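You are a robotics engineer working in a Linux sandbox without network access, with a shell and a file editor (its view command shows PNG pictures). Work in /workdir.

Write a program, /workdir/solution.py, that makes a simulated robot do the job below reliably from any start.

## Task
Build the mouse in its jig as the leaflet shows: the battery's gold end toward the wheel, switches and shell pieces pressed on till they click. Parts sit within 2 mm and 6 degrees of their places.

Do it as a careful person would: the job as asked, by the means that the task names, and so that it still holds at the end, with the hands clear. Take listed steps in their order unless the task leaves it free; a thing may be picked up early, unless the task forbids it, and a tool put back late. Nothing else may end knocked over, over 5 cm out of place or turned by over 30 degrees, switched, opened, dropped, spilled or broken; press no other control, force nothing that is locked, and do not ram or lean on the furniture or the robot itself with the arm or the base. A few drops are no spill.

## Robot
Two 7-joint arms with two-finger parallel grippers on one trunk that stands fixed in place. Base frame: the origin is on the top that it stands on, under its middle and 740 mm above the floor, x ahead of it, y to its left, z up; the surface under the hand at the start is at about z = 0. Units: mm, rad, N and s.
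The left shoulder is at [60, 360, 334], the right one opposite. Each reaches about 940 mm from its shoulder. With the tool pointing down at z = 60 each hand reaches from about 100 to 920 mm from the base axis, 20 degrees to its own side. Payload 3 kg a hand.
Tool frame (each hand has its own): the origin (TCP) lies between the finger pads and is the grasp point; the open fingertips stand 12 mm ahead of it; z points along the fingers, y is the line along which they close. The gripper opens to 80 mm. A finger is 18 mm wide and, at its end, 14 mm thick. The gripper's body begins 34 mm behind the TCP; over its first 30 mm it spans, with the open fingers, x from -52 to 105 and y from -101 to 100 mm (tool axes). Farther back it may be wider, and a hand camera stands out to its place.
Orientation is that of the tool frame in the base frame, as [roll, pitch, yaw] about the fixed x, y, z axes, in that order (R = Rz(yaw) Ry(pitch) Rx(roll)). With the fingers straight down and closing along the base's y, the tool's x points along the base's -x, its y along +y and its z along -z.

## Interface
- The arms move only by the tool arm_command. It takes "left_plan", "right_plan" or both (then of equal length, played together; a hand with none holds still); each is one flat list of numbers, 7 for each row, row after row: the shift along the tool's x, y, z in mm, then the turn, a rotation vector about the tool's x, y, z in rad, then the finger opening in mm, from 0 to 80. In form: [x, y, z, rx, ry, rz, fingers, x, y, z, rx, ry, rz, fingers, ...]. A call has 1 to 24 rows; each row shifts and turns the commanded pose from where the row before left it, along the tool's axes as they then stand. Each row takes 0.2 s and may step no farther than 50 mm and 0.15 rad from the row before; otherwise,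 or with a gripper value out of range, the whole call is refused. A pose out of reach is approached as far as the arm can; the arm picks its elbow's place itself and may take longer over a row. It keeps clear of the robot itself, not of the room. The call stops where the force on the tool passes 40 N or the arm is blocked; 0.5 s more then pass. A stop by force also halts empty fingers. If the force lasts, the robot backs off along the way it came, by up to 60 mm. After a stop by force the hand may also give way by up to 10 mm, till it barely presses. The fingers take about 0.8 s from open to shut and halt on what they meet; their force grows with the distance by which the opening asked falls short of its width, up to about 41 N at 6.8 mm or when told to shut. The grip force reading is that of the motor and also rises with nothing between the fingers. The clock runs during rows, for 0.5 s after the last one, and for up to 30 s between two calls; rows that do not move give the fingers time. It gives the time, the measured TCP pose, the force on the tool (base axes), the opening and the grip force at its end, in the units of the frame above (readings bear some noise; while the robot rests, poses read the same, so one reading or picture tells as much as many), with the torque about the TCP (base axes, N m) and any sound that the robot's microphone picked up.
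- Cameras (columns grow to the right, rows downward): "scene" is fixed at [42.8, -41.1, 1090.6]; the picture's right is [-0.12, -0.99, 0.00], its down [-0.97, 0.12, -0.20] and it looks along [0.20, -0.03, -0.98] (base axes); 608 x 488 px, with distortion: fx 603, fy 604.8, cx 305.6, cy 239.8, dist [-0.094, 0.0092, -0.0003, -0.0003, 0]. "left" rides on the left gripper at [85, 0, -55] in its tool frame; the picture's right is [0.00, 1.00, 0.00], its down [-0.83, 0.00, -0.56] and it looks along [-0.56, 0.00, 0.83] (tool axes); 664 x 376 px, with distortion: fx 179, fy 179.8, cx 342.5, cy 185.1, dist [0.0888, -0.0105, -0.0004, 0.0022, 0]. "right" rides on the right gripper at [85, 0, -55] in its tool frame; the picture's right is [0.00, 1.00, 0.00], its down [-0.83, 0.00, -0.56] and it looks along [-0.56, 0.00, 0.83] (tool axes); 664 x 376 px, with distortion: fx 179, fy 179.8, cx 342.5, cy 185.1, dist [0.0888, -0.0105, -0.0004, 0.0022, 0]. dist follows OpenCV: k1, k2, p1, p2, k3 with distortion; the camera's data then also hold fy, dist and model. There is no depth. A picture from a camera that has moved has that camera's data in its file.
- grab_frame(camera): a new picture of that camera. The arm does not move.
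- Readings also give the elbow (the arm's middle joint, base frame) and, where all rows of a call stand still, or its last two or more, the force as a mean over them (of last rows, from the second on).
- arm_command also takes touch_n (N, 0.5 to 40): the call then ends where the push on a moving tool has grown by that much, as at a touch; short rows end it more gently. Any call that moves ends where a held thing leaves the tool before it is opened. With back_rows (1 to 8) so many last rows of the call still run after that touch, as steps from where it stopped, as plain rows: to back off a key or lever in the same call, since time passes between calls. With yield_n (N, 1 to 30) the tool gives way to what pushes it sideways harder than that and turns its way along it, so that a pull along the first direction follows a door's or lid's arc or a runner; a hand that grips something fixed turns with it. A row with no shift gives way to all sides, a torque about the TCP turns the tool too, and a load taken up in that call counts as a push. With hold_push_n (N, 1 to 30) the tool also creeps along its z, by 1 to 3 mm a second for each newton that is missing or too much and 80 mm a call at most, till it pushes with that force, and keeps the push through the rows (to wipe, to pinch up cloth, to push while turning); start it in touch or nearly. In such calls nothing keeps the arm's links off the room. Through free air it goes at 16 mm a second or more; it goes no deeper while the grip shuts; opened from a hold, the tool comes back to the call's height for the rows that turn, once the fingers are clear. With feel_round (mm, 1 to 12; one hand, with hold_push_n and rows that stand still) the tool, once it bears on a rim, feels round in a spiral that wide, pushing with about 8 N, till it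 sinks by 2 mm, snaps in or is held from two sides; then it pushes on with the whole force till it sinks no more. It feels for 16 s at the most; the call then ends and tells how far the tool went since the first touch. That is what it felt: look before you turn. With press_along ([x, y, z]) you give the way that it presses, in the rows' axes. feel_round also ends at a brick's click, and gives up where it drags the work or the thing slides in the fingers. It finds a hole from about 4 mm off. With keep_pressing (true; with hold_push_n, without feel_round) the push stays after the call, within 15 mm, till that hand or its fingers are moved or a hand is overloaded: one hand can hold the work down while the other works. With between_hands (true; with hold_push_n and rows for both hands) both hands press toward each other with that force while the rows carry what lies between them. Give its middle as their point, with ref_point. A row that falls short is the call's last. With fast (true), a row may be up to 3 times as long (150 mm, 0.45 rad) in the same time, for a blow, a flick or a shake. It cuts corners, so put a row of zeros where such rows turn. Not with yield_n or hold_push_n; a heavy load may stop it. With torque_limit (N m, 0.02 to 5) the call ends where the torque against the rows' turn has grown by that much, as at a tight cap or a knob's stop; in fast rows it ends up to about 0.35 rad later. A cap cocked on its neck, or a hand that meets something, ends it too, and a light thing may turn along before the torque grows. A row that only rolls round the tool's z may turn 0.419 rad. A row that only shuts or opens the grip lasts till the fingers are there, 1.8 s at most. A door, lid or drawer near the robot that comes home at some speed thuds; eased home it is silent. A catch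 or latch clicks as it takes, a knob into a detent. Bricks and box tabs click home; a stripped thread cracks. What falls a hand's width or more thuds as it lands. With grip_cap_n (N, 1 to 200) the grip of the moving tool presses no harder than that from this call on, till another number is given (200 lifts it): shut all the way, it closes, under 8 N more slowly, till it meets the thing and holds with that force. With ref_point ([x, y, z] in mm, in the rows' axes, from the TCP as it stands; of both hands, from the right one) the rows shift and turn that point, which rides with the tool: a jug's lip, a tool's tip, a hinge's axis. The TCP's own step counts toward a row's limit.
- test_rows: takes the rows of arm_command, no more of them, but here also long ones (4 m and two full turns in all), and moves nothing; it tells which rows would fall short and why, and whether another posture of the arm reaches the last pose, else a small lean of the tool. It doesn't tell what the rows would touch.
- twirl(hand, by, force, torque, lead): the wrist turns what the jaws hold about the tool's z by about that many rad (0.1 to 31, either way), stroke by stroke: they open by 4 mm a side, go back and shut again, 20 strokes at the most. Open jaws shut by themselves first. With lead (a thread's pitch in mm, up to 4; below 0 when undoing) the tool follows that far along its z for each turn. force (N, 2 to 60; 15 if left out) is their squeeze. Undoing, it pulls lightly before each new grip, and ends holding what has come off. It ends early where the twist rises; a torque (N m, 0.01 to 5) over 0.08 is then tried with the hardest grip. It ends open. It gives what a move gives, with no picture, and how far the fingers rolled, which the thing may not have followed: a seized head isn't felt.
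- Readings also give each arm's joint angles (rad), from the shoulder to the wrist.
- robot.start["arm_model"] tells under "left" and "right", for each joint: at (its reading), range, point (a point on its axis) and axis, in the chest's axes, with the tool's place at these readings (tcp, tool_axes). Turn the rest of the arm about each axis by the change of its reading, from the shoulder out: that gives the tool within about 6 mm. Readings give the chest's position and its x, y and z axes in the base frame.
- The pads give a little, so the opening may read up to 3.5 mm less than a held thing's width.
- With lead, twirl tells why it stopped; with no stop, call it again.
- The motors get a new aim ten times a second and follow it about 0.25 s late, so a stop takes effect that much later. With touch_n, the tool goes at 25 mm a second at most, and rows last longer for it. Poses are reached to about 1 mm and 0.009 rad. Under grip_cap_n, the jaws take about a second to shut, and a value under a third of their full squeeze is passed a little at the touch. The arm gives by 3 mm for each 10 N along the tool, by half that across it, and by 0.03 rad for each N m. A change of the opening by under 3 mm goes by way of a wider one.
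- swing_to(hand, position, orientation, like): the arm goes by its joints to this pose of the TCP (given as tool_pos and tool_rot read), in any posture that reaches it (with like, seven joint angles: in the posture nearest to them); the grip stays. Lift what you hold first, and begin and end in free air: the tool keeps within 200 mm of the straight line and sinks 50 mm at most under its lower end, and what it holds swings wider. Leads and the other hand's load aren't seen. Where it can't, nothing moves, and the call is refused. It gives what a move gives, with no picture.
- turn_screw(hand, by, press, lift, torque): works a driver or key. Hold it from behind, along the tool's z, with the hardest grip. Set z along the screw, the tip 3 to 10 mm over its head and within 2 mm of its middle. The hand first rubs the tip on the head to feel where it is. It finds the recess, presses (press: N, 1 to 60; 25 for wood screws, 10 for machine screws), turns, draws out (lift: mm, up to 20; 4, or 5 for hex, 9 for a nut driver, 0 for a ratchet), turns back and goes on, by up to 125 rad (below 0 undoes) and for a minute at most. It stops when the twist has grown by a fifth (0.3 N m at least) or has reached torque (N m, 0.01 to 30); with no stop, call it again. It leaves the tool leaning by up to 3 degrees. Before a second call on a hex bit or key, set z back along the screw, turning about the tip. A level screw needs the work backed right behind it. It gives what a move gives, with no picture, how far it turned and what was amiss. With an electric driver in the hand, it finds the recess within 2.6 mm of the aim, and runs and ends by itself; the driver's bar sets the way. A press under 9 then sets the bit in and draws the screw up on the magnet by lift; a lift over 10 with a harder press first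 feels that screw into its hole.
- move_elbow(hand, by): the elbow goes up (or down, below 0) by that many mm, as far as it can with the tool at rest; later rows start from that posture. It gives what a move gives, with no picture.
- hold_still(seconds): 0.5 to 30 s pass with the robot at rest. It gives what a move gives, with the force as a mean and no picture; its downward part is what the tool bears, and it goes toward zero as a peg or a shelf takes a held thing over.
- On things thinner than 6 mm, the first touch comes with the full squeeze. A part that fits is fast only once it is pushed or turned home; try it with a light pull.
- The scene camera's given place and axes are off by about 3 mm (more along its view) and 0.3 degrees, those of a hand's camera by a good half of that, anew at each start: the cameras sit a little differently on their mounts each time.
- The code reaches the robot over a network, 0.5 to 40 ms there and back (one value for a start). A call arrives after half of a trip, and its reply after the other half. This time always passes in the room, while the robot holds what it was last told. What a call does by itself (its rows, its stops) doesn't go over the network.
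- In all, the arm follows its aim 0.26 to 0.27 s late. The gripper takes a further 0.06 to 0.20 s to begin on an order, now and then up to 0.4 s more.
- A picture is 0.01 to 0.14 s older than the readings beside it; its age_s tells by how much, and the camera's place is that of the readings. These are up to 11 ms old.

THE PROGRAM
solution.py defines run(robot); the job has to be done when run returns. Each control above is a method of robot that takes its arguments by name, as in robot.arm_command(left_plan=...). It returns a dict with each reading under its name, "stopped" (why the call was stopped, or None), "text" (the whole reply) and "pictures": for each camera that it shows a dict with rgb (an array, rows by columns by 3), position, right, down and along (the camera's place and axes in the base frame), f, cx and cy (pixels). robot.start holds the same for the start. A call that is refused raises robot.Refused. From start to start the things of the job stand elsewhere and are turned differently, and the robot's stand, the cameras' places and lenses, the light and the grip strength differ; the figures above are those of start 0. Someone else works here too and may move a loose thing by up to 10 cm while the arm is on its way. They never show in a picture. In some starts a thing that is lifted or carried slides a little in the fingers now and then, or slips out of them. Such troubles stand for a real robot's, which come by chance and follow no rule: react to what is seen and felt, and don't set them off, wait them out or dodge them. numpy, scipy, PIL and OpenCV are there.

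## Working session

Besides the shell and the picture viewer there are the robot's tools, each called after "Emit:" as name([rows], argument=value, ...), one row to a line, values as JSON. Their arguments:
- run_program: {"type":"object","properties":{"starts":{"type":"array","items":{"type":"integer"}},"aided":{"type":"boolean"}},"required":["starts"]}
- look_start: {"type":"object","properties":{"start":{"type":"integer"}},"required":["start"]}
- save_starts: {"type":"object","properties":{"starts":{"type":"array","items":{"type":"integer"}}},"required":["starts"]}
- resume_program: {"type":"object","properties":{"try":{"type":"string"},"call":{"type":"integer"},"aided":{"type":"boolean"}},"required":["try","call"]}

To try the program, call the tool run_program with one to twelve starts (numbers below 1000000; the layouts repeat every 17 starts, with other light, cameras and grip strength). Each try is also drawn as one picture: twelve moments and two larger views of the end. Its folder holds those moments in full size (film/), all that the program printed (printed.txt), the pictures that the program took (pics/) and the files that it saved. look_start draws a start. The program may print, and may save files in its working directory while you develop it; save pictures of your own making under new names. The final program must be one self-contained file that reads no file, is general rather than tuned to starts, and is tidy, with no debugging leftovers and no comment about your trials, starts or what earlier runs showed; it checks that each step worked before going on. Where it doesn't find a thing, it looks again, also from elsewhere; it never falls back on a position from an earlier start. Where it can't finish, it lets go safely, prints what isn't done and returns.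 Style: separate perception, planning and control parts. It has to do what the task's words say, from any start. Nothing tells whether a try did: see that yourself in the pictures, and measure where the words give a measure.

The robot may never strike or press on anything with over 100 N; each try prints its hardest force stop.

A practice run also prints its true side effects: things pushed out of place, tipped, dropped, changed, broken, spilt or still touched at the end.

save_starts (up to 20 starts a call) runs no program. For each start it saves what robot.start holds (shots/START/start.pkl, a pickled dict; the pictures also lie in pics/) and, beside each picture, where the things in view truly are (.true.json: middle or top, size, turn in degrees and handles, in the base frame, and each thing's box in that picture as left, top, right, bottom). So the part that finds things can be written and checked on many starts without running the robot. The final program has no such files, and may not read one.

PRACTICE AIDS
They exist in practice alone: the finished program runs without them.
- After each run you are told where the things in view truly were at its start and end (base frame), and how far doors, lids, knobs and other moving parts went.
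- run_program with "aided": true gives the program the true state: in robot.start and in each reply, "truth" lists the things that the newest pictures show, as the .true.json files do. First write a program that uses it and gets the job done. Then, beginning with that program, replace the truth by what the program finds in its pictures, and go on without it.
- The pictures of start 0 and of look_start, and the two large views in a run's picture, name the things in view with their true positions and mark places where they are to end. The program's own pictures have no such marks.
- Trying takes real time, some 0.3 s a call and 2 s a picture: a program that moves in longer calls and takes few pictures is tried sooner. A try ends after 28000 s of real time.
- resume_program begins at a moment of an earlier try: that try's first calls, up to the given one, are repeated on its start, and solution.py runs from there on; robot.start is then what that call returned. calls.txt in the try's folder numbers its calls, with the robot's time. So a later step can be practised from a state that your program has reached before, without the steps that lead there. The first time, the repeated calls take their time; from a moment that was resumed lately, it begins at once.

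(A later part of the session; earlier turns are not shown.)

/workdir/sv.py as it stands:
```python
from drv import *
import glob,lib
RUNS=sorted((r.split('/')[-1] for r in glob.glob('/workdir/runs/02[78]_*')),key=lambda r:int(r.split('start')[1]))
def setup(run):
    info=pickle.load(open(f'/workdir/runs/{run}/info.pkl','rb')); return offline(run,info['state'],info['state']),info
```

```bash
cd /workdir && cat src/62_builder.py; cat t20.py
```

```text
# =============================================================================
# CONTROL: building the mouse
# =============================================================================

class Builder:
    """Fits the parts one after the other, and makes sure of each."""

    def __init__(self, robot):
        readings = dict(robot.start)
        chest = np.array(readings["chest position"])
        room = Room([readings["arm_model"][side]["point"][0] + chest for side in ("left", "right")])
        self.ear = Ear()
        self.arms = left, right = [Arm(robot, side, readings, room, self.ear) for side in ("left", "right")]
        left.other, right.other = right, left
        self.bench = Bench(room)
        self.planner = Planner(self.bench, self.arms)
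        self.scout = Scout(robot, self.arms, self.bench, self.planner)
        self.placed, self.clicked = set(), set()
        self.stumbles = 0

    def pick(self, find, approach):
        arm, tool = approach.arm, approach.path[-1]
        arm.other.park()
        arm.opening = approach.opening
        arm.follow(approach, 2)
        tool = shifted(tool, Z * max(0.3 - self.bench.finger_height(tool[None], approach.opening)[0], 0))
        picture = arm.picture()
        again = find_near(find.kind, [picture], find.pose, self.bench.scenery([find]), sway=(0, 0, 0.1), leeway=TIGHT)
        print('  again', round(again.quality, 2), round(drift(again, find, picture.pose), 2), 'cost', round(approach.cost, 1))
        if again.quality < 0.25 and not find.steady or drift(again, find, picture.pose) > 1.5:
            find.sure = False
            arm.travel(approach.path[0])
            raise Setback("it is no longer where it was seen")
        if not self.grasp(arm, tool, approach, find):
            find.sure = False
            arm.travel(*approach.path[1::-1], step=20)
            raise Setback("the fingers missed it")
        self.scout.forget(find)
        self.stumbles = 0
        arm.travel(approach.lift, approach.path[0], step=20)
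        return arm

    def grasp(self, arm, tool, approach, find):
        """Closes the fingers on a part at a tool pose close ahead, and tells whether they hold it."""
        spare = max(1.5 - self.bench.finger_height(tool[None], approach.opening)[0], 0)
        arm.travel(shifted(tool, 15 * approach.retreat), rest=2)
        arm.glide(shifted(tool, 12 * approach.retreat))
        arm.glide(shifted(tool, spare * Z))
        if np.linalg.norm(arm.force) > 8:
            print('  bumped', arm.force)
            arm.reach.refused.append(arm.joints)
            return False
        if spare:
            arm.move(shifted(arm.aim, Z * min(tool[2, 3] - arm.pose[2, 3], 0)), step=0.4, rest=1, touch_n=3)
        arm.set_fingers(0, GRIP)
        print('  grasp', arm.side, dstr(arm.pose, tool), 'width', arm.width, 'of', round(approach.width, 1), arm.force, round(spare, 1))
        if arm.width < EMPTY or abs(arm.width - approach.width + 1) > 2.5 and not approach.makeshift:
            find.misses += arm.width < EMPTY
            arm.reach.refused.append(arm.joints)
            arm.set_fingers(max(approach.opening, arm.width + RELEASE + 1))
            return False
        error = apply(inverse(tool), arm.pose[:3, 3]) * (1, 0, 1)
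        arm.held = Find(find.kind, squared(find.kind, shifted(inverse(tool) @ find.pose, -error), approach.width), quality=1.0)
        return True

    def find_held(self, arm, pictures):
        leeway = (2, 0.5, 2, 0.01, 0.1, 0.01) if len(pictures) > 1 else TIGHT
        find = find_near(arm.held.kind, pictures, arm.held.pose, self.bench.things(), arm.side, (4, 2, 4), (0.1, 0.4, 0.1), leeway)
        print('  held', len(pictures), dstr(find.pose, arm.held.pose, find.kind.shape.centre), round(find.evidence), round(find.quality, 2), arm.width)
        return find

    def has_slid(self, arm):
        return drift(self.find_held(arm, [arm.picture()]), arm.held, arm.camera.mount) > 1.2

    def meet(self, hold, visit, stages=None):
        visit.arm.park()
        hold.arm.swing(hold.postures[-1], hold.path[-1])
        visit.arm.follow(visit, stages)

    def inspect(self, arm):
        """Measures with both hands' cameras how the part lies in the fingers."""
        pictures = [arm.picture()]
        for _ in range(2):
            cameras = [apply(inverse(picture.hands[arm.side][1]), picture.pose[:3, 3]) for picture in pictures]
            self.meet(*needed(self.planner.inspection(arm, cameras), "it cannot be shown to the other hand"))
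            pictures.append(arm.other.picture())
            arm.other.travel(backed(arm.other.aim, STAND_OFF))
        arm.held = self.find_held(arm, pictures)

    def pass_on(self, give, take):
        giver, taker = give.arm, take.arm
        taker.opening = take.opening
        self.meet(give, take, 2)
        giver.held = self.find_held(giver, [giver.picture(), taker.picture()])
        part = Find(giver.held.kind, giver.pose @ giver.held.pose)
        if not self.grasp(taker, part.pose @ take.grasp, take, part):
            taker.travel(backed(taker.aim, 20), backed(taker.aim, STAND_OFF), step=20)
            raise Setback("the other hand missed it")
        giver.release()
        giver.travel(backed(giver.aim, 20), backed(giver.aim, STAND_OFF), step=20)
        return taker

    def lay_down(self, arm, step=None):
        lay = needed(self.planner.laying(arm, step), "it cannot be laid down")
        arm.other.park()
        arm.follow(lay, 1)
        arm.travel(shifted(lay.path[-1], 12 * Z), rest=1)
        arm.move(shifted(lay.path[-1], -8 * Z), step=0.85, touch_n=3)
        kind, place = arm.held.kind, apply(arm.pose, arm.held.centre)
        print('  laid', LOG.n, place.round(), dstr(arm.pose, lay.path[-1]), (arm.pose @ arm.held.pose)[2, :3])
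        arm.release()
        arm.travel(*(backed(arm.aim, distance) for distance in (2, 6, 20)), raised(backed(arm.aim, 20)), step=15)
        return place, kind

    def rake(self, find, approach, stroke):
        arm, tool = approach.arm, approach.path[-1]
        arm.other.park()
        arm.opening = approach.opening
        arm.follow(approach, 2)
        self.scout.forget(find)
        arm.travel(shifted(tool, 20 * approach.retreat), rest=3)
        arm.glide(shifted(tool, 17 * approach.retreat))
        arm.glide(tool)
        arm.move(shifted(tool, stroke), step=4, touch_n=8)
        arm.travel(shifted(arm.aim, 35 * approach.retreat), approach.path[0], step=20)
        self.scout.examine(find.centre + stroke, find.kind)

    def make_room(self, find, step):
        """Moves a part that lies awkwardly to a better spot, or else a part that is in its way."""
        near = sorted(self.bench.loose, key=lambda other: np.linalg.norm(other.centre - find.centre))
        for other in (other for other in near if np.linalg.norm(other.centre - find.centre) < 110):
            approach = self.planner.makeshift_pick(other)
            if approach and not other.sure:
                return self.scout.review(other)
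            if approach:
                arm = self.pick(other, approach)
                had_room = other is find and np.linalg.norm((find.centre - self.bench.free_spot())[:2]) < 25
                return self.scout.examine(*self.lay_down(arm, step if had_room else None))
            raking = other is find and self.planner.raking(find)
            if raking:
                return self.rake(find, *raking)
        find.sure = False
        raise Setback("there is no room to grasp it")

    def take_up(self, step):
        for _ in range(6):
            find = self.scout.locate(step.kind)
            approach = self.planner.pick(find, step)
            if approach:
                return self.pick(find, approach)
            self.make_room(find, step)
        raise Setback("there is no room to grasp it")

    def fetch(self, step):
        """Gets the part into a hand, held so that it can be seated; gives that hand's way to the seat."""
        arm = next((arm for arm in self.arms if arm.held), None)
        doubtful = arm is not None
        self.stumbles += doubtful
        for _ in range(7):
            arm = arm or self.take_up(step)
            if doubtful or step.kind in STEMMED or self.has_slid(arm):
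                self.inspect(arm)
            known = arm.held.kind is step.kind and arm.held.quality > 0.2 and self.stumbles < 3
            approach = known and self.planner.seating(arm, step)
            if approach:
                return approach
            meeting = known and self.planner.meeting(arm, step)
            if meeting:
                arm, doubtful = self.pass_on(*meeting), True
            else:
                self.scout.examine(*self.lay_down(arm, step if known else None))
                arm, doubtful = None, False
        raise Setback("no grasp was found with which it can be seated")

    def seat(self, step, approach):
        arm = approach.arm
        goal = twin_nearest(step.kind, self.bench.entry(step, 0), approach.path[-1] @ arm.held.pose)
        arm.other.park()
        arm.follow(approach, 1)
        arm.travel(shifted(goal, self.bench.base[:3, :3] @ (0, -step.berth, step.lead + 8)) @ inverse(arm.held.pose), rest=1)
        print('  hover', LOG.n, arm.side, pstr(inverse(arm.held.pose)))
        if self.has_slid(arm):
            raise Setback("it slid in the fingers")
        snaps = self.ear.snaps
        self.insert(arm, step, goal)
        if step.clicks and not step.drop and self.ear.snaps == snaps:
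            arm.move(shifted(goal, -6 * Z) @ inverse(arm.held.pose), step=0.7, touch_n=PUSH)
            print('   push', dstr(arm.pose @ arm.held.pose, goal, step.foot), vars(self.ear))
        self.placed.add(step)
        arm.release()
        if self.ear.snaps > snaps:
            self.clicked.add(step)
        self.lift_off(arm)

    @staticmethod
    def lift_off(arm):
        arm.travel(*(shifted(arm.aim, height * Z) for height in (1, 3, 6, 12, 20)), raised(shifted(arm.aim, 20 * Z)))

    def insert(self, arm, step, goal):
        """Lowers the part till it touches, again and again round the place, till it sinks into its seat."""
        tool, target = goal @ inverse(arm.held.pose), apply(goal, step.foot)
        hole, error = Hole(self.bench.base[:3, :3], step.doubt), np.zeros(3)
        width, snaps = arm.width, self.ear.snaps
        for attempt in range(18):
            aim = hole.likeliest() - error
            arm.glide(shifted(tool, aim + Z * (step.lead + 1.5)))
            arm.move(shifted(tool, aim + Z * (step.drop - 1.5)), step=0.7, touch_n=min(4 + 2 * attempt, 8))
            foot = apply(arm.pose @ arm.held.pose, step.foot) - target
            print('   poke', foot @ self.bench.base[:3, :3], *vars(self.ear).values(), arm.width)
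            if self.ear.snaps > snaps or foot[2] < step.gate:
                return
            if abs(arm.width - width) > 1.2:
                raise Setback("it turned in the fingers")
            hole.missed(foot)
            error += 0.4 * ((foot - aim) * (1, 1, 0) - error)
        raise Setback("it did not go into its seat")

    def press(self, step, approach, height):
        """Presses a part, which stands about this far above its place, home with the shut fingers."""
        arm, tool, snaps = approach.arm, approach.path[-1], self.ear.snaps
        arm.other.park()
        arm.opening = 0.0
        arm.follow(approach, 1)
        arm.travel(shifted(tool, Z * (height + 16)), rest=2)
        arm.glide(shifted(tool, Z * (height + 8)))
        arm.move(shifted(tool, -6 * Z), step=0.85, touch_n=PUSH if step.clicks else PUSH / 2)
        print('   press', step.kind.name, LOG.n, dstr(arm.pose, tool), vars(self.ear), apply(inverse(self.bench.base), tool[:3, 3]), tool[:3, 2])
        if self.ear.snaps > snaps:
            self.clicked.add(step)
        self.lift_off(arm)

    def unfastened(self):
        """How many of the parts that had clicked home have come off again."""
        return len(self.clicked) - self.ear.snaps + self.ear.pops

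    def refasten(self):
        """Presses the fitted parts, the slender ones first, till all that had come off have clicked again."""
        for step in sorted(reversed(self.bench.fitted), key=lambda step: step.kind not in (NOSE, KEY)):
            approach = step.clicks and self.unfastened() > 0 and self.planner.pressing(step)
            if approach:
                self.press(step, approach, 0)

    def fit(self, step):
        """Puts a part in its place, presses it home if need be, and makes sure that it sits there."""
        print(LOG.n, step.kind.name, dump(self), clock())
        if step not in self.placed:
            self.seat(step, self.fetch(step))
        for pressed in range(3):
            for find in self.scout.checks(step):
                goal = Find(step.kind, self.bench.goal(step))
                offset, angle = np.linalg.norm(find.centre - goal.centre), separation(find.pose, goal.pose)[1]
                if find.quality > 0.3 and (step in self.clicked and offset < 3 if step.clicks else offset < 1.7 and angle < 0.1):
                    self.bench.fitted[step] = goal if step.clicks else find
                    return
                if step.clicks and find.quality > 0.5:
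                    break
            if find.quality < 0.45 or offset > 6 or angle > 0.3 or pressed == 2:
                break
            self.refasten()
            self.press(step, needed(self.planner.pressing(step), "there is no room to press it"), offset)
        self.placed.remove(step)
        self.clicked.discard(step)
        self.scout.last_seen = goal.centre
        if find.quality > 0.8:
            self.bench.loose.append(replace(find, sure=True))
        raise Setback("it does not sit in its place")

    def recover(self):
        """Brings both hands into free air."""
        for arm in sorted(self.arms, key=lambda arm: arm.held is not None):
            arm.aim = arm.pose
            if arm.lost_at is not None:
                self.scout.last_seen, arm.lost_at = arm.lost_at, None
            if separation(arm.pose, arm.other.pose)[0] < STAND_OFF:
                arm.move(backed(arm.aim, STAND_OFF), step=20)
            elif arm.pose[2, 3] < CARRY_HEIGHT - 5:
                arm.move(raised(arm.aim), step=15)

    def persist(self, job, tries):
        """Tries a job till it works; the last setback is passed on."""
        for _ in range(tries - 1):
            try:
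                return job()
            except Setback as reason:
                print('!!', LOG.n, reason, LOG.setback())
                with contextlib.suppress(Setback):
                    self.recover()
        return job()

    def build(self):
        self.persist(self.scout.find_board, 3)
        self.scout.survey()
        for step in STEPS:
            self.persist(functools.partial(self.fit, step), 10)
            for earlier in self.scout.displaced():
                del self.bench.fitted[earlier]
                self.persist(functools.partial(self.fit, earlier), 10)
            self.persist(self.refasten, 3)

    def finish(self):
        """Lays down what is still held and takes the hands away."""
        self.recover()
        for arm in self.arms:
            if arm.held:
                self.lay_down(arm)
        for arm in self.arms:
            arm.park()


def run(robot):
    builder = Builder(robot)
    try:
        builder.build()
        loose = builder.unfastened()
        print(f"All parts are in, but {loose} came off and did not click again." if loose > 0 else "The mouse is built.")
    except (Setback, Defeat, robot.Refused) as reason:
        names = [step.kind.name for step in builder.bench.unfitted()]
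        print(f"Stopped at the {names[0]}: {reason}. Not fitted: {', '.join(names)}.")
    try:
        builder.persist(builder.finish, 3)
    except (Setback, Defeat, robot.Refused) as reason:
        print(f"The hands could not be taken away: {reason}.")
"""every rest of every part at the free spot: chain of picks, passes and lays"""
from sv import *
from multiprocessing import Pool
def job(i):
  run=[r for r in RUNS if int(r[-2:])%17==int(sys.argv[1])][0]
  b,info=setup(run); s=STEPS[i]; K=s.kind; o=K.name+':'
  for t in STEPS[:i]: b.bench.fitted[t]=Find(t.kind,b.bench.goal(t))
  C=[Find(COVER,lying(COVER,COVER.shape.rests[0],1.6,b.bench.jig[:3,3]+(113,-17,0)))]*(K is not COVER)
  for n,up in enumerate(distinct_ups(K,K.rests+K.shape.rests)[:7]):
    o+=f'\n   {up.round(1)}'
    for h in (1.3,2.9,5):
      b.bench.loose=list(C); f=Find(K,lying(K,up,h,b.bench.free_spot())); o+=' | '; arm=None
      for k in range(5):
        if not arm:
            b.bench.loose=C+[f]; a=b.planner.pick(f,s); b.bench.loose=list(C)
            if not a: o+='NONE'; break
            arm=a.arm; o+=f'{a.cost:.0f}w{a.width:.0f}'; arm.held=Find(K,squared(K,inverse(a.path[-1])@f.pose,a.width)); arm.readings[arm.side+'_grip_width']=a.width-1
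            arm.readings[arm.side+'_tool_rot']=Rotation.from_matrix(a.path[0][:3,:3]).as_euler('xyz')
        if b.planner.seating(arm,s): o+=' S'; break
        m=b.planner.meeting(arm,s)
        if m: o+=' P'; arm.held=None; arm=m[1].arm; arm.held=Find(K,inverse(m[1].grasp)); arm.readings[arm.side+'_grip_width']=m[1].width-1
        else:
            l=b.planner.laying(arm,s)
            if not l: o+=' NOLAY'; break
            p=l.path[-1]@arm.held.pose; f=Find(K,shifted(p,Z*(12-apply(p,K.shape.vertices)[:,2].min()))); o+=f' L{p[2,:3].round(1)} '; arm.held=None; arm=None
  print(o.replace('  ',' ').replace('0.','.'),flush=True)
Pool(2).map(job,list(map(int,sys.argv[2:])),1)
```

```bash
cd /workdir && cat t2.py; cat t14.py; nproc
```

```text
from sv import *
from multiprocessing import Pool
D=pickle.load(open('v/poses.pkl','rb'))
def job(run):
    b,info=setup(run); b.bench.loose=[Find(KINDS[k],p) for k,p in D[run]]; o=f'L{int(run[-2:])%17}:'
    for s in STEPS:
        F=[f for f in b.bench.loose if f.kind is s.kind]
        if F:
            f=F[0]; t=time.time(); a=b.planner.pick(f,s); how=''
            if a:
                arm=a.arm; arm.held=Find(f.kind,inverse(a.path[-1])@f.pose); arm.readings[arm.side+'_grip_width']=a.width-1
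                b.bench.loose.remove(f)
                how='' if b.planner.seating(arm,s) else 'P' if b.planner.meeting(arm,s) else '!LAY'
                arm.held=None
            else: a=b.planner.makeshift_pick(f); how=f'!M{time.time()-t:.0f}s'; b.bench.loose.remove(f)
            o+=f' {s.kind.name[:2]}'+(f'{a.cost:.0f}{how}' if a else '!NONE')+(str(f.centre[:2].round()) if not a or '!' in how else '')
        b.bench.fitted[s]=Find(s.kind,b.bench.goal(s))
    print(o,flush=True)
Pool(2).map(job,RUNS,1)
from sv import *
from multiprocessing import Pool
D=pickle.load(open('v/poses.pkl','rb'))
C=[(0,(119,-235)),(3,(149,-225)),(6,(182,-280)),(7,(74,53)),(8,(377,88)),(8,(424,-217)),(11,(122,-46)),(11,(101,-2)),(13,(112,16)),(13,(133,-56)),(13,(118,-130)),(14,(108,-13)),(15,(22,-81)),(16,(168,221))]
if len(sys.argv)>1: C=[c for c in C if str(c[0]) in sys.argv[1:]]
def job(c):
    run=[r for r in RUNS if int(r[-2:])%17==c[0]][0]
    b,info=setup(run); b.bench.loose=[Find(KINDS[k],p) for k,p in D[run]]
    f=min(b.bench.loose,key=lambda f:np.linalg.norm(f.centre[:2]-c[1]))
    b.bench.loose=[g for g in b.bench.loose if KINDS.index(g.kind)>=KINDS.index(f.kind)]
    o=f'{c} {f.kind.name} M'
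    for i in range(2): a=b.planner.makeshift_pick(f); o+=f' {a.cost:.1f}' if a else ' -'
    for i in range(2):
        t=time.time(); r=b.planner.raking(f); o+=f' | {r[0].arm.side[0]} {r[0].cost:.1f} o{r[0].opening:.0f} {r[1][:2].round()} z{r[0].path[-1][:2,2].round(1)}' if r else ' | -'
    print(o,f'{time.time()-t:.0f}s',flush=True)
Pool(2).map(job,C,1)
2
```

```bash
cd /workdir && time timeout 560 python t2.py
```

```text
L1: le3 ci2 sw3 sw3 wh1 ba2 we3 we3 sp4P no5P le4P ri4P pa1
L0: le4 ci1 sw3 sw4 wh2 ba2 we3 we3 sp4P no7P le4P ri3!M6s[ 119. -235.] pa3
L2: le2 ci1 sw3 sw3 wh2 ba3 we3 we3 sp4P no5P le4P ri4P pa2
L3: le2 ci1 sw4 sw3 wh2 ba2 we3 we3 sp5P no5P le7P ri2!M7s[ 149. -225.] pa2
L4: le3 ci3 sw3 sw4 wh2 ba2 we3 we3 sp8P no8P le4P ri5P pa1
L5: le2 ci1 sw3 sw4 wh1 ba2 we3 we3 sp3P no4P le3 ri4P pa2
L6: le5 ci1 sw3 sw4 wh1 ba3 we3 we5 sp3 no!NONE[ 182. -280.] le4P ri4P pa2
L7: le2 ci1 sw4 sw2!M4s[74. 53.] wh1 ba4 we3 we3 sp4P no16!LAY[ 388. -173.] le4P ri4P pa2
L8: le2 ci2 sw3 sw1!M6s[377.  88.] wh1 ba3 we3 we1!M9s[ 424. -217.] sp16!LAY[ 237. -310.] no5P le4P ri4P pa2P
L9: le2 ci1 sw3 sw3 wh1 ba2 we3 we3 sp5P no9!LAY[ 202. -202.] le4P ri4P pa1
L12: le2 ci1 sw3 sw3 wh2 ba2 we4 we3 sp5P no5P le4P ri4P pa2
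L11: le1!M6s[122. -46.] ci1 sw15!LAY[239. 148.] sw4 wh2 ba6P we3 we2!M8s[101.  -2.] sp4P no5P le4P ri4P pa2
L13: le2 ci1!M6s[112.  16.] sw2!M4s[133. -56.] sw15!LAY[ 96. 182.] wh2 ba3 we3 we4 sp4P no5P le4P ri1!M8s[ 118. -130.] pa1
L14: le4 ci1 sw4 sw15!LAY[ 214. -277.] wh2 ba2 we3 we2!M9s[108. -13.] sp4P no6P le4P ri4P pa2P
L16: le2 ci1 sw3 sw15!LAY[330. 248.] wh1 ba1!M7s[168. 221.] we4 we3 sp3P no5P le4P ri4P pa4P
L15: le2 ci1 sw3 sw!NONE[ 22. -81.] wh2 ba2 we3 we4P sp15!LAY[156. -29.] no5P le4P ri4P pa2
real	4m44.207s
user	8m58.225s
sys	0m17.249s
```

```bash
cd /workdir && cat src/15_parts.py
```

```text
# =============================================================================
# MODELS: the parts, the work board and the hand
# (mouse frame: origin on the board under the base's middle, y toward the nose, z up)
# =============================================================================

DARK, GREY, STEEL, GREEN, RED, ORANGE, TEAL, BLUE, GOLD, CREAM, CLEAR, BROWN = range(12)
RIM = 8.0
FLOOR = 2.6
DECK = 9.0
PLATE = 1.7
SOCKET_TOP = 13.9


def block(x, y, width, length, low, high, colour):
    return prism(rectangle(x, y, width, length), low, high, colour)


def squircle(angles, power):
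    c, s = np.cos(angles), np.sin(angles)
    radius = (np.abs(c) ** power + np.abs(s) ** power) ** (-1 / power)
    return radius * c, radius * s


def shell(start, size, powers, slope, squareness, cut=None):
    """Rings round a piece of the mouse's dome, from y = start to its tip; with `cut`, only beyond that x."""
    skins = []
    for width, length, height in (size, size - np.sign(size) * (1.7, 2.1, 2.1)):
        way = np.linspace(0, 1, 12)[:, None] ** 1.2 * np.arccos(((cut or 1.5) * 1.01 / width) ** (powers[1] / 2))
        share, half = np.sin(way) ** (2 / powers[0]), width * np.cos(way) ** (2 / powers[1])
        rise = height * (1 - share ** powers[2]) ** (1 / powers[3]) * (1 + slope * share)
        power = squareness[0] + (squareness[1] - squareness[0]) * share
        arc = np.arctan2((1 - (cut / half) ** power) ** (1 / power), cut / half) if cut else np.pi
        x, z = squircle(np.linspace(0, 1, 9 if cut else 17) * arc, power)
        skins.append(np.dstack([half * x, np.broadcast_to(start + length * share, x.shape), RIM + rise * z]))
    return np.concatenate([skins[0], skins[1][:, ::-1]], 1)


def shell_post(x, y, length, top, colour):
    inner, outer = x - np.sign(x) * 1.9, x + np.sign(x) * 1.9
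    return prism([(inner, 2.7), (outer, 2.7), (outer, top - 4.5), (inner, top)], y - length / 2, y + length / 2, colour, 1)


def wheel_forks(x, y, low, colour):
    solids = []
    for side in (-5.6, 5.6):
        solids.append(block(x + side, y, 3.1, 10, max(low, 0), low + 13, colour))
        for end in (-1, 1):
            prong = np.array([(1.7, 13), (5, 13), (5, 17.3), (2.9, 17.3)]) * (end, 1) + (y, low)
            solids.append(prism(prong, x + side - 1.55, x + side + 1.55, colour, 0))
    return solids


PIN_RADIUS = 3.9
PINS = np.insert([(0, 60.8), (0, -60.8), (31.6, 31.05), (-31.6, 31.05), (28.05, -36.3), (-28.05, -36.3)], 2, 5.4, 1)


def base_shape():
    angles = np.arange(56) * 2 * np.pi / 56
    x, y = squircle(angles, np.where(angles < np.pi, 3.24, 1.87))
    outer, inner = (np.c_[(28 - wall) * x, (np.where(y > 0, 57.6, 54.6) - wall) * y - 1.6] for wall in (0, 2))
    solids = [prism(inner, 0, FLOOR, DARK), tube(outer, inner, 0, RIM, DARK),
              socket(0, 10.8, 19.5, 13.4, 0.9, FLOOR, 4.5, DARK), socket(0, -24.1, 15.6, 51.4, 1.1, FLOOR, 11.5, DARK),
              socket(0, 49.4, 5.5, 3.5, 1.3, FLOOR, 11.9, DARK),
              block(0, -9.5, 6.8, 1.5, FLOOR, 2.7, STEEL), block(0, -9.5, 1.5, 6.8, FLOOR, 2.7, STEEL),
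              block(0, -41.6, 4.8, 1.6, FLOOR, 2.7, STEEL),
              block(0, 1.9, 8.2, 1.1, FLOOR, 13, STEEL), block(0, -49.9, 6.1, 1.1, FLOOR, 13, STEEL)]
    for side in (-1, 1):
        solids += [socket(side * 19.5, 14.5, 4.6, 10.6, 1.5, FLOOR, SOCKET_TOP, DARK),
                   socket(side * 19, -5, 4.6, 6.6, 1.5, FLOOR, SOCKET_TOP, DARK),
                   tube(circle(side * 17, -24, 7.2), circle(side * 17, -24, 6), FLOOR, 7.1, DARK),
                   prism(circle(side * 18, 27.6, 2.9, 12), FLOOR, DECK, DARK),
                   prism(circle(side * 18, 27.6, 1.4, 12), DECK, 12.9, DARK),
                   prism(circle(side * 11, 41.9, 2.3, 12), FLOOR, DECK, DARK),
                   block(side * 12, 12, 1.4, 9.8, FLOOR, DECK, DARK)]
    return Shape(solids)


def board_shape():
    wing = np.array([(22, 23.1), (22, 34.7), (17.1, 46)])
    solids = [prism(np.r_[wing, wing[::-1] * (-1, 1)], 0, PLATE, GREEN),
              tube(rectangle(0, 14.3, 26, 17.6), rectangle(0, 11.4, 13.1, 6.1), 0, PLATE, GREEN),
              socket(0, 18, 6.6, 2.6, 1.3, PLATE, 10.1, DARK)]
    for side in (-1, 1):
        solids += [socket(side * 12.1, 37, 6.8, 13.6, 1.2, PLATE, 4.1, DARK),
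                   block(side * 10.5, 11.6, 4.8, 7.1, PLATE, 2.1, DARK),
                   prism(circle(side * 18, 27.6, 1.8, 12), -0.05, PLATE + 0.05, DARK)]
    return Shape(solids + wheel_forks(0, 34, PLATE, STEEL))


def button_shape(side):
    rings = shell(4.95, np.array([27.85, 51.4, 31.1]), (3.04, 3.11, 2.65, 2.61), -0.1, (3.0, 1.65), cut=5.2)
    return Shape([loft(rings * (side, 1, 1), CREAM), shell_post(side * 19.5, 14.5, 10, 31, CREAM)])


def cover_shape():
    rings = shell(4.5, np.array([27.8, -60.6, 31.5]), (2.7, 2.13, 2.17, 2.6), 0.135, (3.17, 2.76))
    return Shape([loft(rings, TEAL)] + [shell_post(x, -5, 6, 32, TEAL) for x in (-19, 19)])


def nose_shape():
    share = np.linspace(0, 1, 7)
    bow = 55.5 + 0.4 * share - 2.7 * share ** 4
    outer, inner = np.c_[bow - 5.8 * share ** 2, RIM + 19.1 * share], np.c_[bow - 2 - 3.9 * share ** 2, RIM + 17.2 * share]
    return Shape([prism(np.r_[outer, inner[::-1]], -4.7, 4.7, DARK, 0), block(0, 49.4, 4.9, 2.9, 2.8, 21.5, DARK)])


def spins(axis, count):
    return [pose(turn(axis * 2 * np.pi * i / count)) for i in range(count)]


@dataclass
class Hold:
    """A point between the pads, the span between them, a cost, and how far from straight above the fingers may come."""
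    point: tuple
    span: tuple
    cost: float = 0.0
    swing: float = np.pi


@dataclass(eq=False)
class Kind:
    """A kind of part. Its clarity is the share of its edges that usually shows in a picture."""
    name: str
    clarity: float
    shape: Shape
    holds: list
    symmetries: list = field(default_factory=lambda: [np.eye(4)])
    round_about: np.ndarray = None
    mirrors: float = 0.1
    rests: list = field(default_factory=list)

    def colours(self):
        """The colours that make up a good share of the surface."""
        areas = np.bincount(self.shape.colours, self.shape.areas)
        return np.flatnonzero(areas > (0.35 if self.round_about is not None else 0.99) * areas.max())


def button_kind(name, side):
    holds = [Hold((side * 18.8, 14.5, 10), 10 * Y), Hold((side * 19.4, 14.5, 7.5), 10 * Y), Hold((side * 19.5, 14.5, 3.5), 10 * Y),
             Hold((side * 16, 22, 22.5), (side * 21.9, 0, -28.9), 2.5),
             Hold((side * 16, 30.5, 13), (side * -21, 51, 0), 0, 0.8), Hold((side * 17, 30.5, 13), (side * -13, 53, 0), 0.2, 0.8)]
    return Kind(name, 0.62, button_shape(side), holds, rests=[unit((side * -0.94, -0.14, -0.305))])


BASE = Kind("base", 0.3, base_shape(), [])
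LENS = Kind("lens", 0.45, Shape([block(0, 0, 18, 12, 0, 3.8, CLEAR), block(0, 0, 12, 4.8, 3.8, 15, CLEAR)]),
            [Hold((0, 0, 14), 5 * Y), Hold((0, 0, 14.6), 12 * X, 0.6), Hold((0, 0, 2), 12 * Y, 0.5), Hold((0, 0, 2), 18 * X, 0.5)],
            spins(Z, 2))
CIRCUIT = Kind("circuit board", 0.4, board_shape(),
               [Hold((0, 34, 12), 14 * X), Hold((0, 34, 14), 10 * Y, 0.4), Hold((0, 29, 1), 44 * X, 0.5), Hold((0, 13, 1), 26 * X, 0.6),
                Hold((0, 26, 1), 40 * Y, 0.5)])
SWITCH = Kind("switch", 0.55, Shape([block(0, 0, 5.9, 12.7, 0, 8.7, RED), block(0, 0, 2.7, 2, 8.7, 9.5, CREAM)]),
              [Hold((0, 0, 6.6), 13 * Y), Hold((0, 0, 6.6), 6 * X), Hold((0, 0, 2), 13 * Y, 0.2), Hold((0, 4, 4.4), 6 * X, 0.3),
               Hold((0, 0, 8.1), 13 * Y, 1.2), Hold((0, 0, 0.2), 13 * Y, 0.5), Hold((0, 4, 0.2), 6 * X, 0.5)], spins(Z, 2))
WHEEL = Kind("wheel", 0.4, Shape([prism(circle(0, 0, 11.6, 28), -3.5, 3.5, DARK, 0), prism(circle(0, 0, 8.7), -3.6, 3.6, GREY, 0),
                             prism(circle(0, 0, 1.4, 12), -7, 7, GREY, 0)]),
             [Hold((0, 0, 7.5), 7 * X), Hold((0, 0, 0), 23 * Y, 0.5)], [a @ b for a in spins(X, 12) for b in spins(Z, 2)], X, 0.45)
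BATTERY = Kind("battery", 0.62, Shape([prism(circle(0, 0, 7), -24.2, 9.7, BLUE, 1), prism(circle(0, 0, 7), 9.7, 24.3, GOLD, 1),
                                 prism(circle(0, 0, 2.4, 12), 24.3, 25.8, STEEL, 1)]),
               [Hold((0, 0, 0), 14 * X), Hold((0, -13, 0), 14 * X, 0.4), Hold((0, 13, 0), 14 * X, 0.4)], spins(Y, 24), Y)
WEIGHT = Kind("weight", 0.4, Shape([prism(circle(0, 0, 5.45), -6.9, 6.9, STEEL)]),
              [Hold((0, 0, 5.4), 11 * X), Hold((0, 0, 0), 11 * X)], [a @ b for a in spins(Z, 12) for b in spins(X, 2)], Z, 0.7)
KEY = Kind("speed key", 0.62, Shape([block(0, 0, 5.8, 2.1, 0, 25, ORANGE),
                               prism([(3, 24.3), (3, 26.4), (-13, 27.9), (-13, 25.8)], -4.5, 4.5, ORANGE, 0)]),
           [Hold((0, 0, 5), 2 * Y), Hold((0, 0, 12), 2 * Y), Hold((0, 0, 5), 6 * X, 0.3), Hold((0, -5, 26.1), 9 * X),
            Hold((0, -5, 26.1), (0, 16, -1.5), 0.4)])
NOSE = Kind("nose strip", 0.4, nose_shape(), [Hold((0, 54.1, 10), 9 * X, 0.1), Hold((0, 53, 17), 9 * X), Hold((0, 50, 23), 9 * X, 0.1)],
            mirrors=0.35)
LEFT_BUTTON, RIGHT_BUTTON = button_kind("left button", -1), button_kind("right button", 1)
COVER = Kind("palm cover", 0.57, cover_shape(), [Hold((0, -4, 13), 56 * X), Hold((-19, -5, 6), 6 * Y, 0.3), Hold((19, -5, 6), 6 * Y, 0.3)])
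SHELLS = LEFT_BUTTON, RIGHT_BUTTON, COVER
STEMMED = KEY, NOSE, *SHELLS
KINDS = LENS, CIRCUIT, SWITCH, WHEEL, BATTERY, WEIGHT, *STEMMED


@dataclass(eq=False)
class Step:
    """A part's place in the mouse.

    Its foot meets the seat's rim `lead` above the place and is safely in below `gate`; from `drop` it may be let go.
    `doubt` is how far to feel for the seat across and along the mouse. To spare its neighbours, it is brought
    down `berth` behind its place and goes in turned by `cant`.
    """
    kind: Kind
    place: tuple
    foot: tuple
    lead: float
    gate: float
    drop: float = 0.0
    clicks: bool = False
    doubt: tuple = (2, 2)
    berth: float = 0.0
    cant: tuple = (0, 0, 0)


STEPS = [Step(LENS, (0, 11.2, FLOOR), (0, 0, 0), 2, 1.1, 0.5),
         Step(CIRCUIT, (0, 0, DECK), (0, 22, 0), 8.5, 2.5),
         Step(SWITCH, (-12.1, 37, DECK + PLATE), (0, 0, 0), 2.4, 1, clicks=True),
         Step(SWITCH, (12.1, 37, DECK + PLATE), (0, 0, 0), 2.4, 1, clicks=True),
         Step(WHEEL, (0, 34, DECK + 15.6), (0, 0, -6), 14, 8, doubt=(2.5, 0.5)),
         Step(BATTERY, (0, -25.1, FLOOR + 7), (0, 0, 0), 11, 7, 5.2, doubt=(0.3, 2)),
         Step(WEIGHT, (-17, -24, FLOOR + 6.6), (0, 0, -6.9), 4.8, 3.3, 2.6),
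         Step(WEIGHT, (17, -24, FLOOR + 6.6), (0, 0, -6.9), 4.8, 3.3, 2.6),
         Step(KEY, (0, 18, DECK + PLATE), (0, 0, 0), 8.4, 5.5, clicks=True),
         Step(NOSE, (0, 0, 0), (0, 49.4, 2.8), 9.1, 6.5, clicks=True),
         Step(LEFT_BUTTON, (0, 0, 0), (-19.5, 14.5, 2.7), 11.3, 8.6, 8, clicks=True, cant=(0.09, 0, 0.02)),
         Step(RIGHT_BUTTON, (0, 0, 0), (19.5, 14.5, 2.7), 11.3, 8.6, 8, clicks=True, cant=(0.09, 0, -0.02)),
         Step(COVER, (0, 0, 0), (0, -5, 2.7), 11.3, 9, clicks=True, berth=3)]

BOARD_LOW, BOARD_HIGH = np.array([-400, -110, -12]), np.array([400, 210, 0])
BOARD_RIM = Shape([block(x, y, 20, 2, -12, -0.5, BROWN) for x in range(-390, 400, 20) for y in (-109, 209)]
                  + [block(x, y, 2, 20, -12, -0.5, BROWN) for x in (-399, 399) for y in range(-100, 210, 20)])
LEAFLET_FOOT = pose(turn(Z * np.pi / 2), (0, 226, -12))
LEAFLET_TOP = 268.0
WHEEL_STAND = pose(None, (-85, 5, 14.1))
HOLDERS = Shape([block(x, y, width, length, 0, height, GREY) for xs, ys, width, length, height in (
    ((-110, 110), (75,), 7, 13, 11.1), ((-117.2, 117.2), (80.3,), 4, 4, 5.4), ((-106.4, 106.4), (112.1,), 4, 4, 5.4),
    ((-244, -206), (40,), 7, 9, 11.1), ((-241.1, -208.9), (-1.9,), 4, 4, 5.4), ((-161, -139), (5,), 6, 44, 8.1),
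    ((-185, -140), (-60,), 12.1, 19, 2.7), ((78.6, 97.3), (-53, -17), 3.2, 5.8, 7), ((150,), (5,), 8, 6, 11.1),
    ((150,), (10.7,), 4, 4, 5.4), ((210,), (5,), 9, 5, 6.7)) for x in xs for y in ys]
    + wheel_forks(-85, 5, -0.3, GREY) + [prism(circle(x, y, 3.75), 0, 5.9, GREY) for x, y, _ in PINS])
```

```bash
cd /workdir && time timeout 570 python t14.py
```

```text
(0, (119, -235)) right button M 2.7 2.9 | - | - 9s
(6, (182, -280)) nose strip M - - | - | - 4s
(3, (149, -225)) right button M 1.9 1.9 | l 3.3 o78 [-8. 44.] z[-0.5 -0.1] | l 3.4 o78 [-12.  43.] z[-0.5 -0.1] 16s
(7, (74, 53)) switch M 2.2 2.2 | r 3.8 o78 [41. 19.] z[-0.6 -0.2] | r 3.9 o78 [41. 19.] z[-0.6 -0.2] 6s
(8, (377, 88)) switch M 0.5 0.5 | r 4.2 o78 [-43. -12.] z[ 0.3 -0.1] | r 4.4 o78 [-42. -15.] z[ 0.1 -0. ] 14s
(8, (424, -217)) weight M 1.0 0.9 | - | - 11s
(11, (122, -46)) lens M 0.8 0.7 | l 2.7 o78 [ -8. -44.] z[-0.2  0.2] | l 2.7 o78 [-12. -43.] z[-0.1  0.3] 13s
(11, (101, -2)) weight M 2.6 2.7 | r 5.1 o78 [  8. -44.] z[-0.4  0. ] | r 5.3 o78 [  4. -45.] z[-0.4  0. ] 8s
(13, (133, -56)) switch M 2.4 2.4 | l 3.4 o78 [ -0. -45.] z[-0.2  0.1] | l 3.4 o78 [ -0. -45.] z[-0.2  0.1] 10s
(13, (112, 16)) circuit board M 0.8 0.7 | r 4.2 o78 [-4. 45.] z[-0.2 -0.3] | r 4.4 o78 [-4. 45.] z[-0.2 -0.3] 20s
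(14, (108, -13)) weight M 1.8 1.7 | l 5.4 o78 [  4. -45.] z[-0.4  0.3] | l 5.6 o78 [ -0. -45.] z[-0.5  0.3] 9s
(13, (118, -130)) right button M 1.2 1.3 | l 4.5 o78 [-39. -23.] z[ 0. -0.] | l 4.6 o78 [-39. -23.] z[ 0.1 -0.1] 19s
(16, (168, 221)) battery M 1.4 1.4 | r 3.3 o78 [ -4. -45.] z[-0.3 -0. ] | r 3.3 o78 [ -8. -44.] z[-0.4  0. ] 9s
(15, (22, -81)) switch M - - | l 6.3 o78 [-39. -23.] z[-0.1  0.4] | l 6.9 o78 [-42. -15.] z[0.2 0.3] 7s
real	3m47.903s
user	7m10.290s
sys	0m17.865s
```

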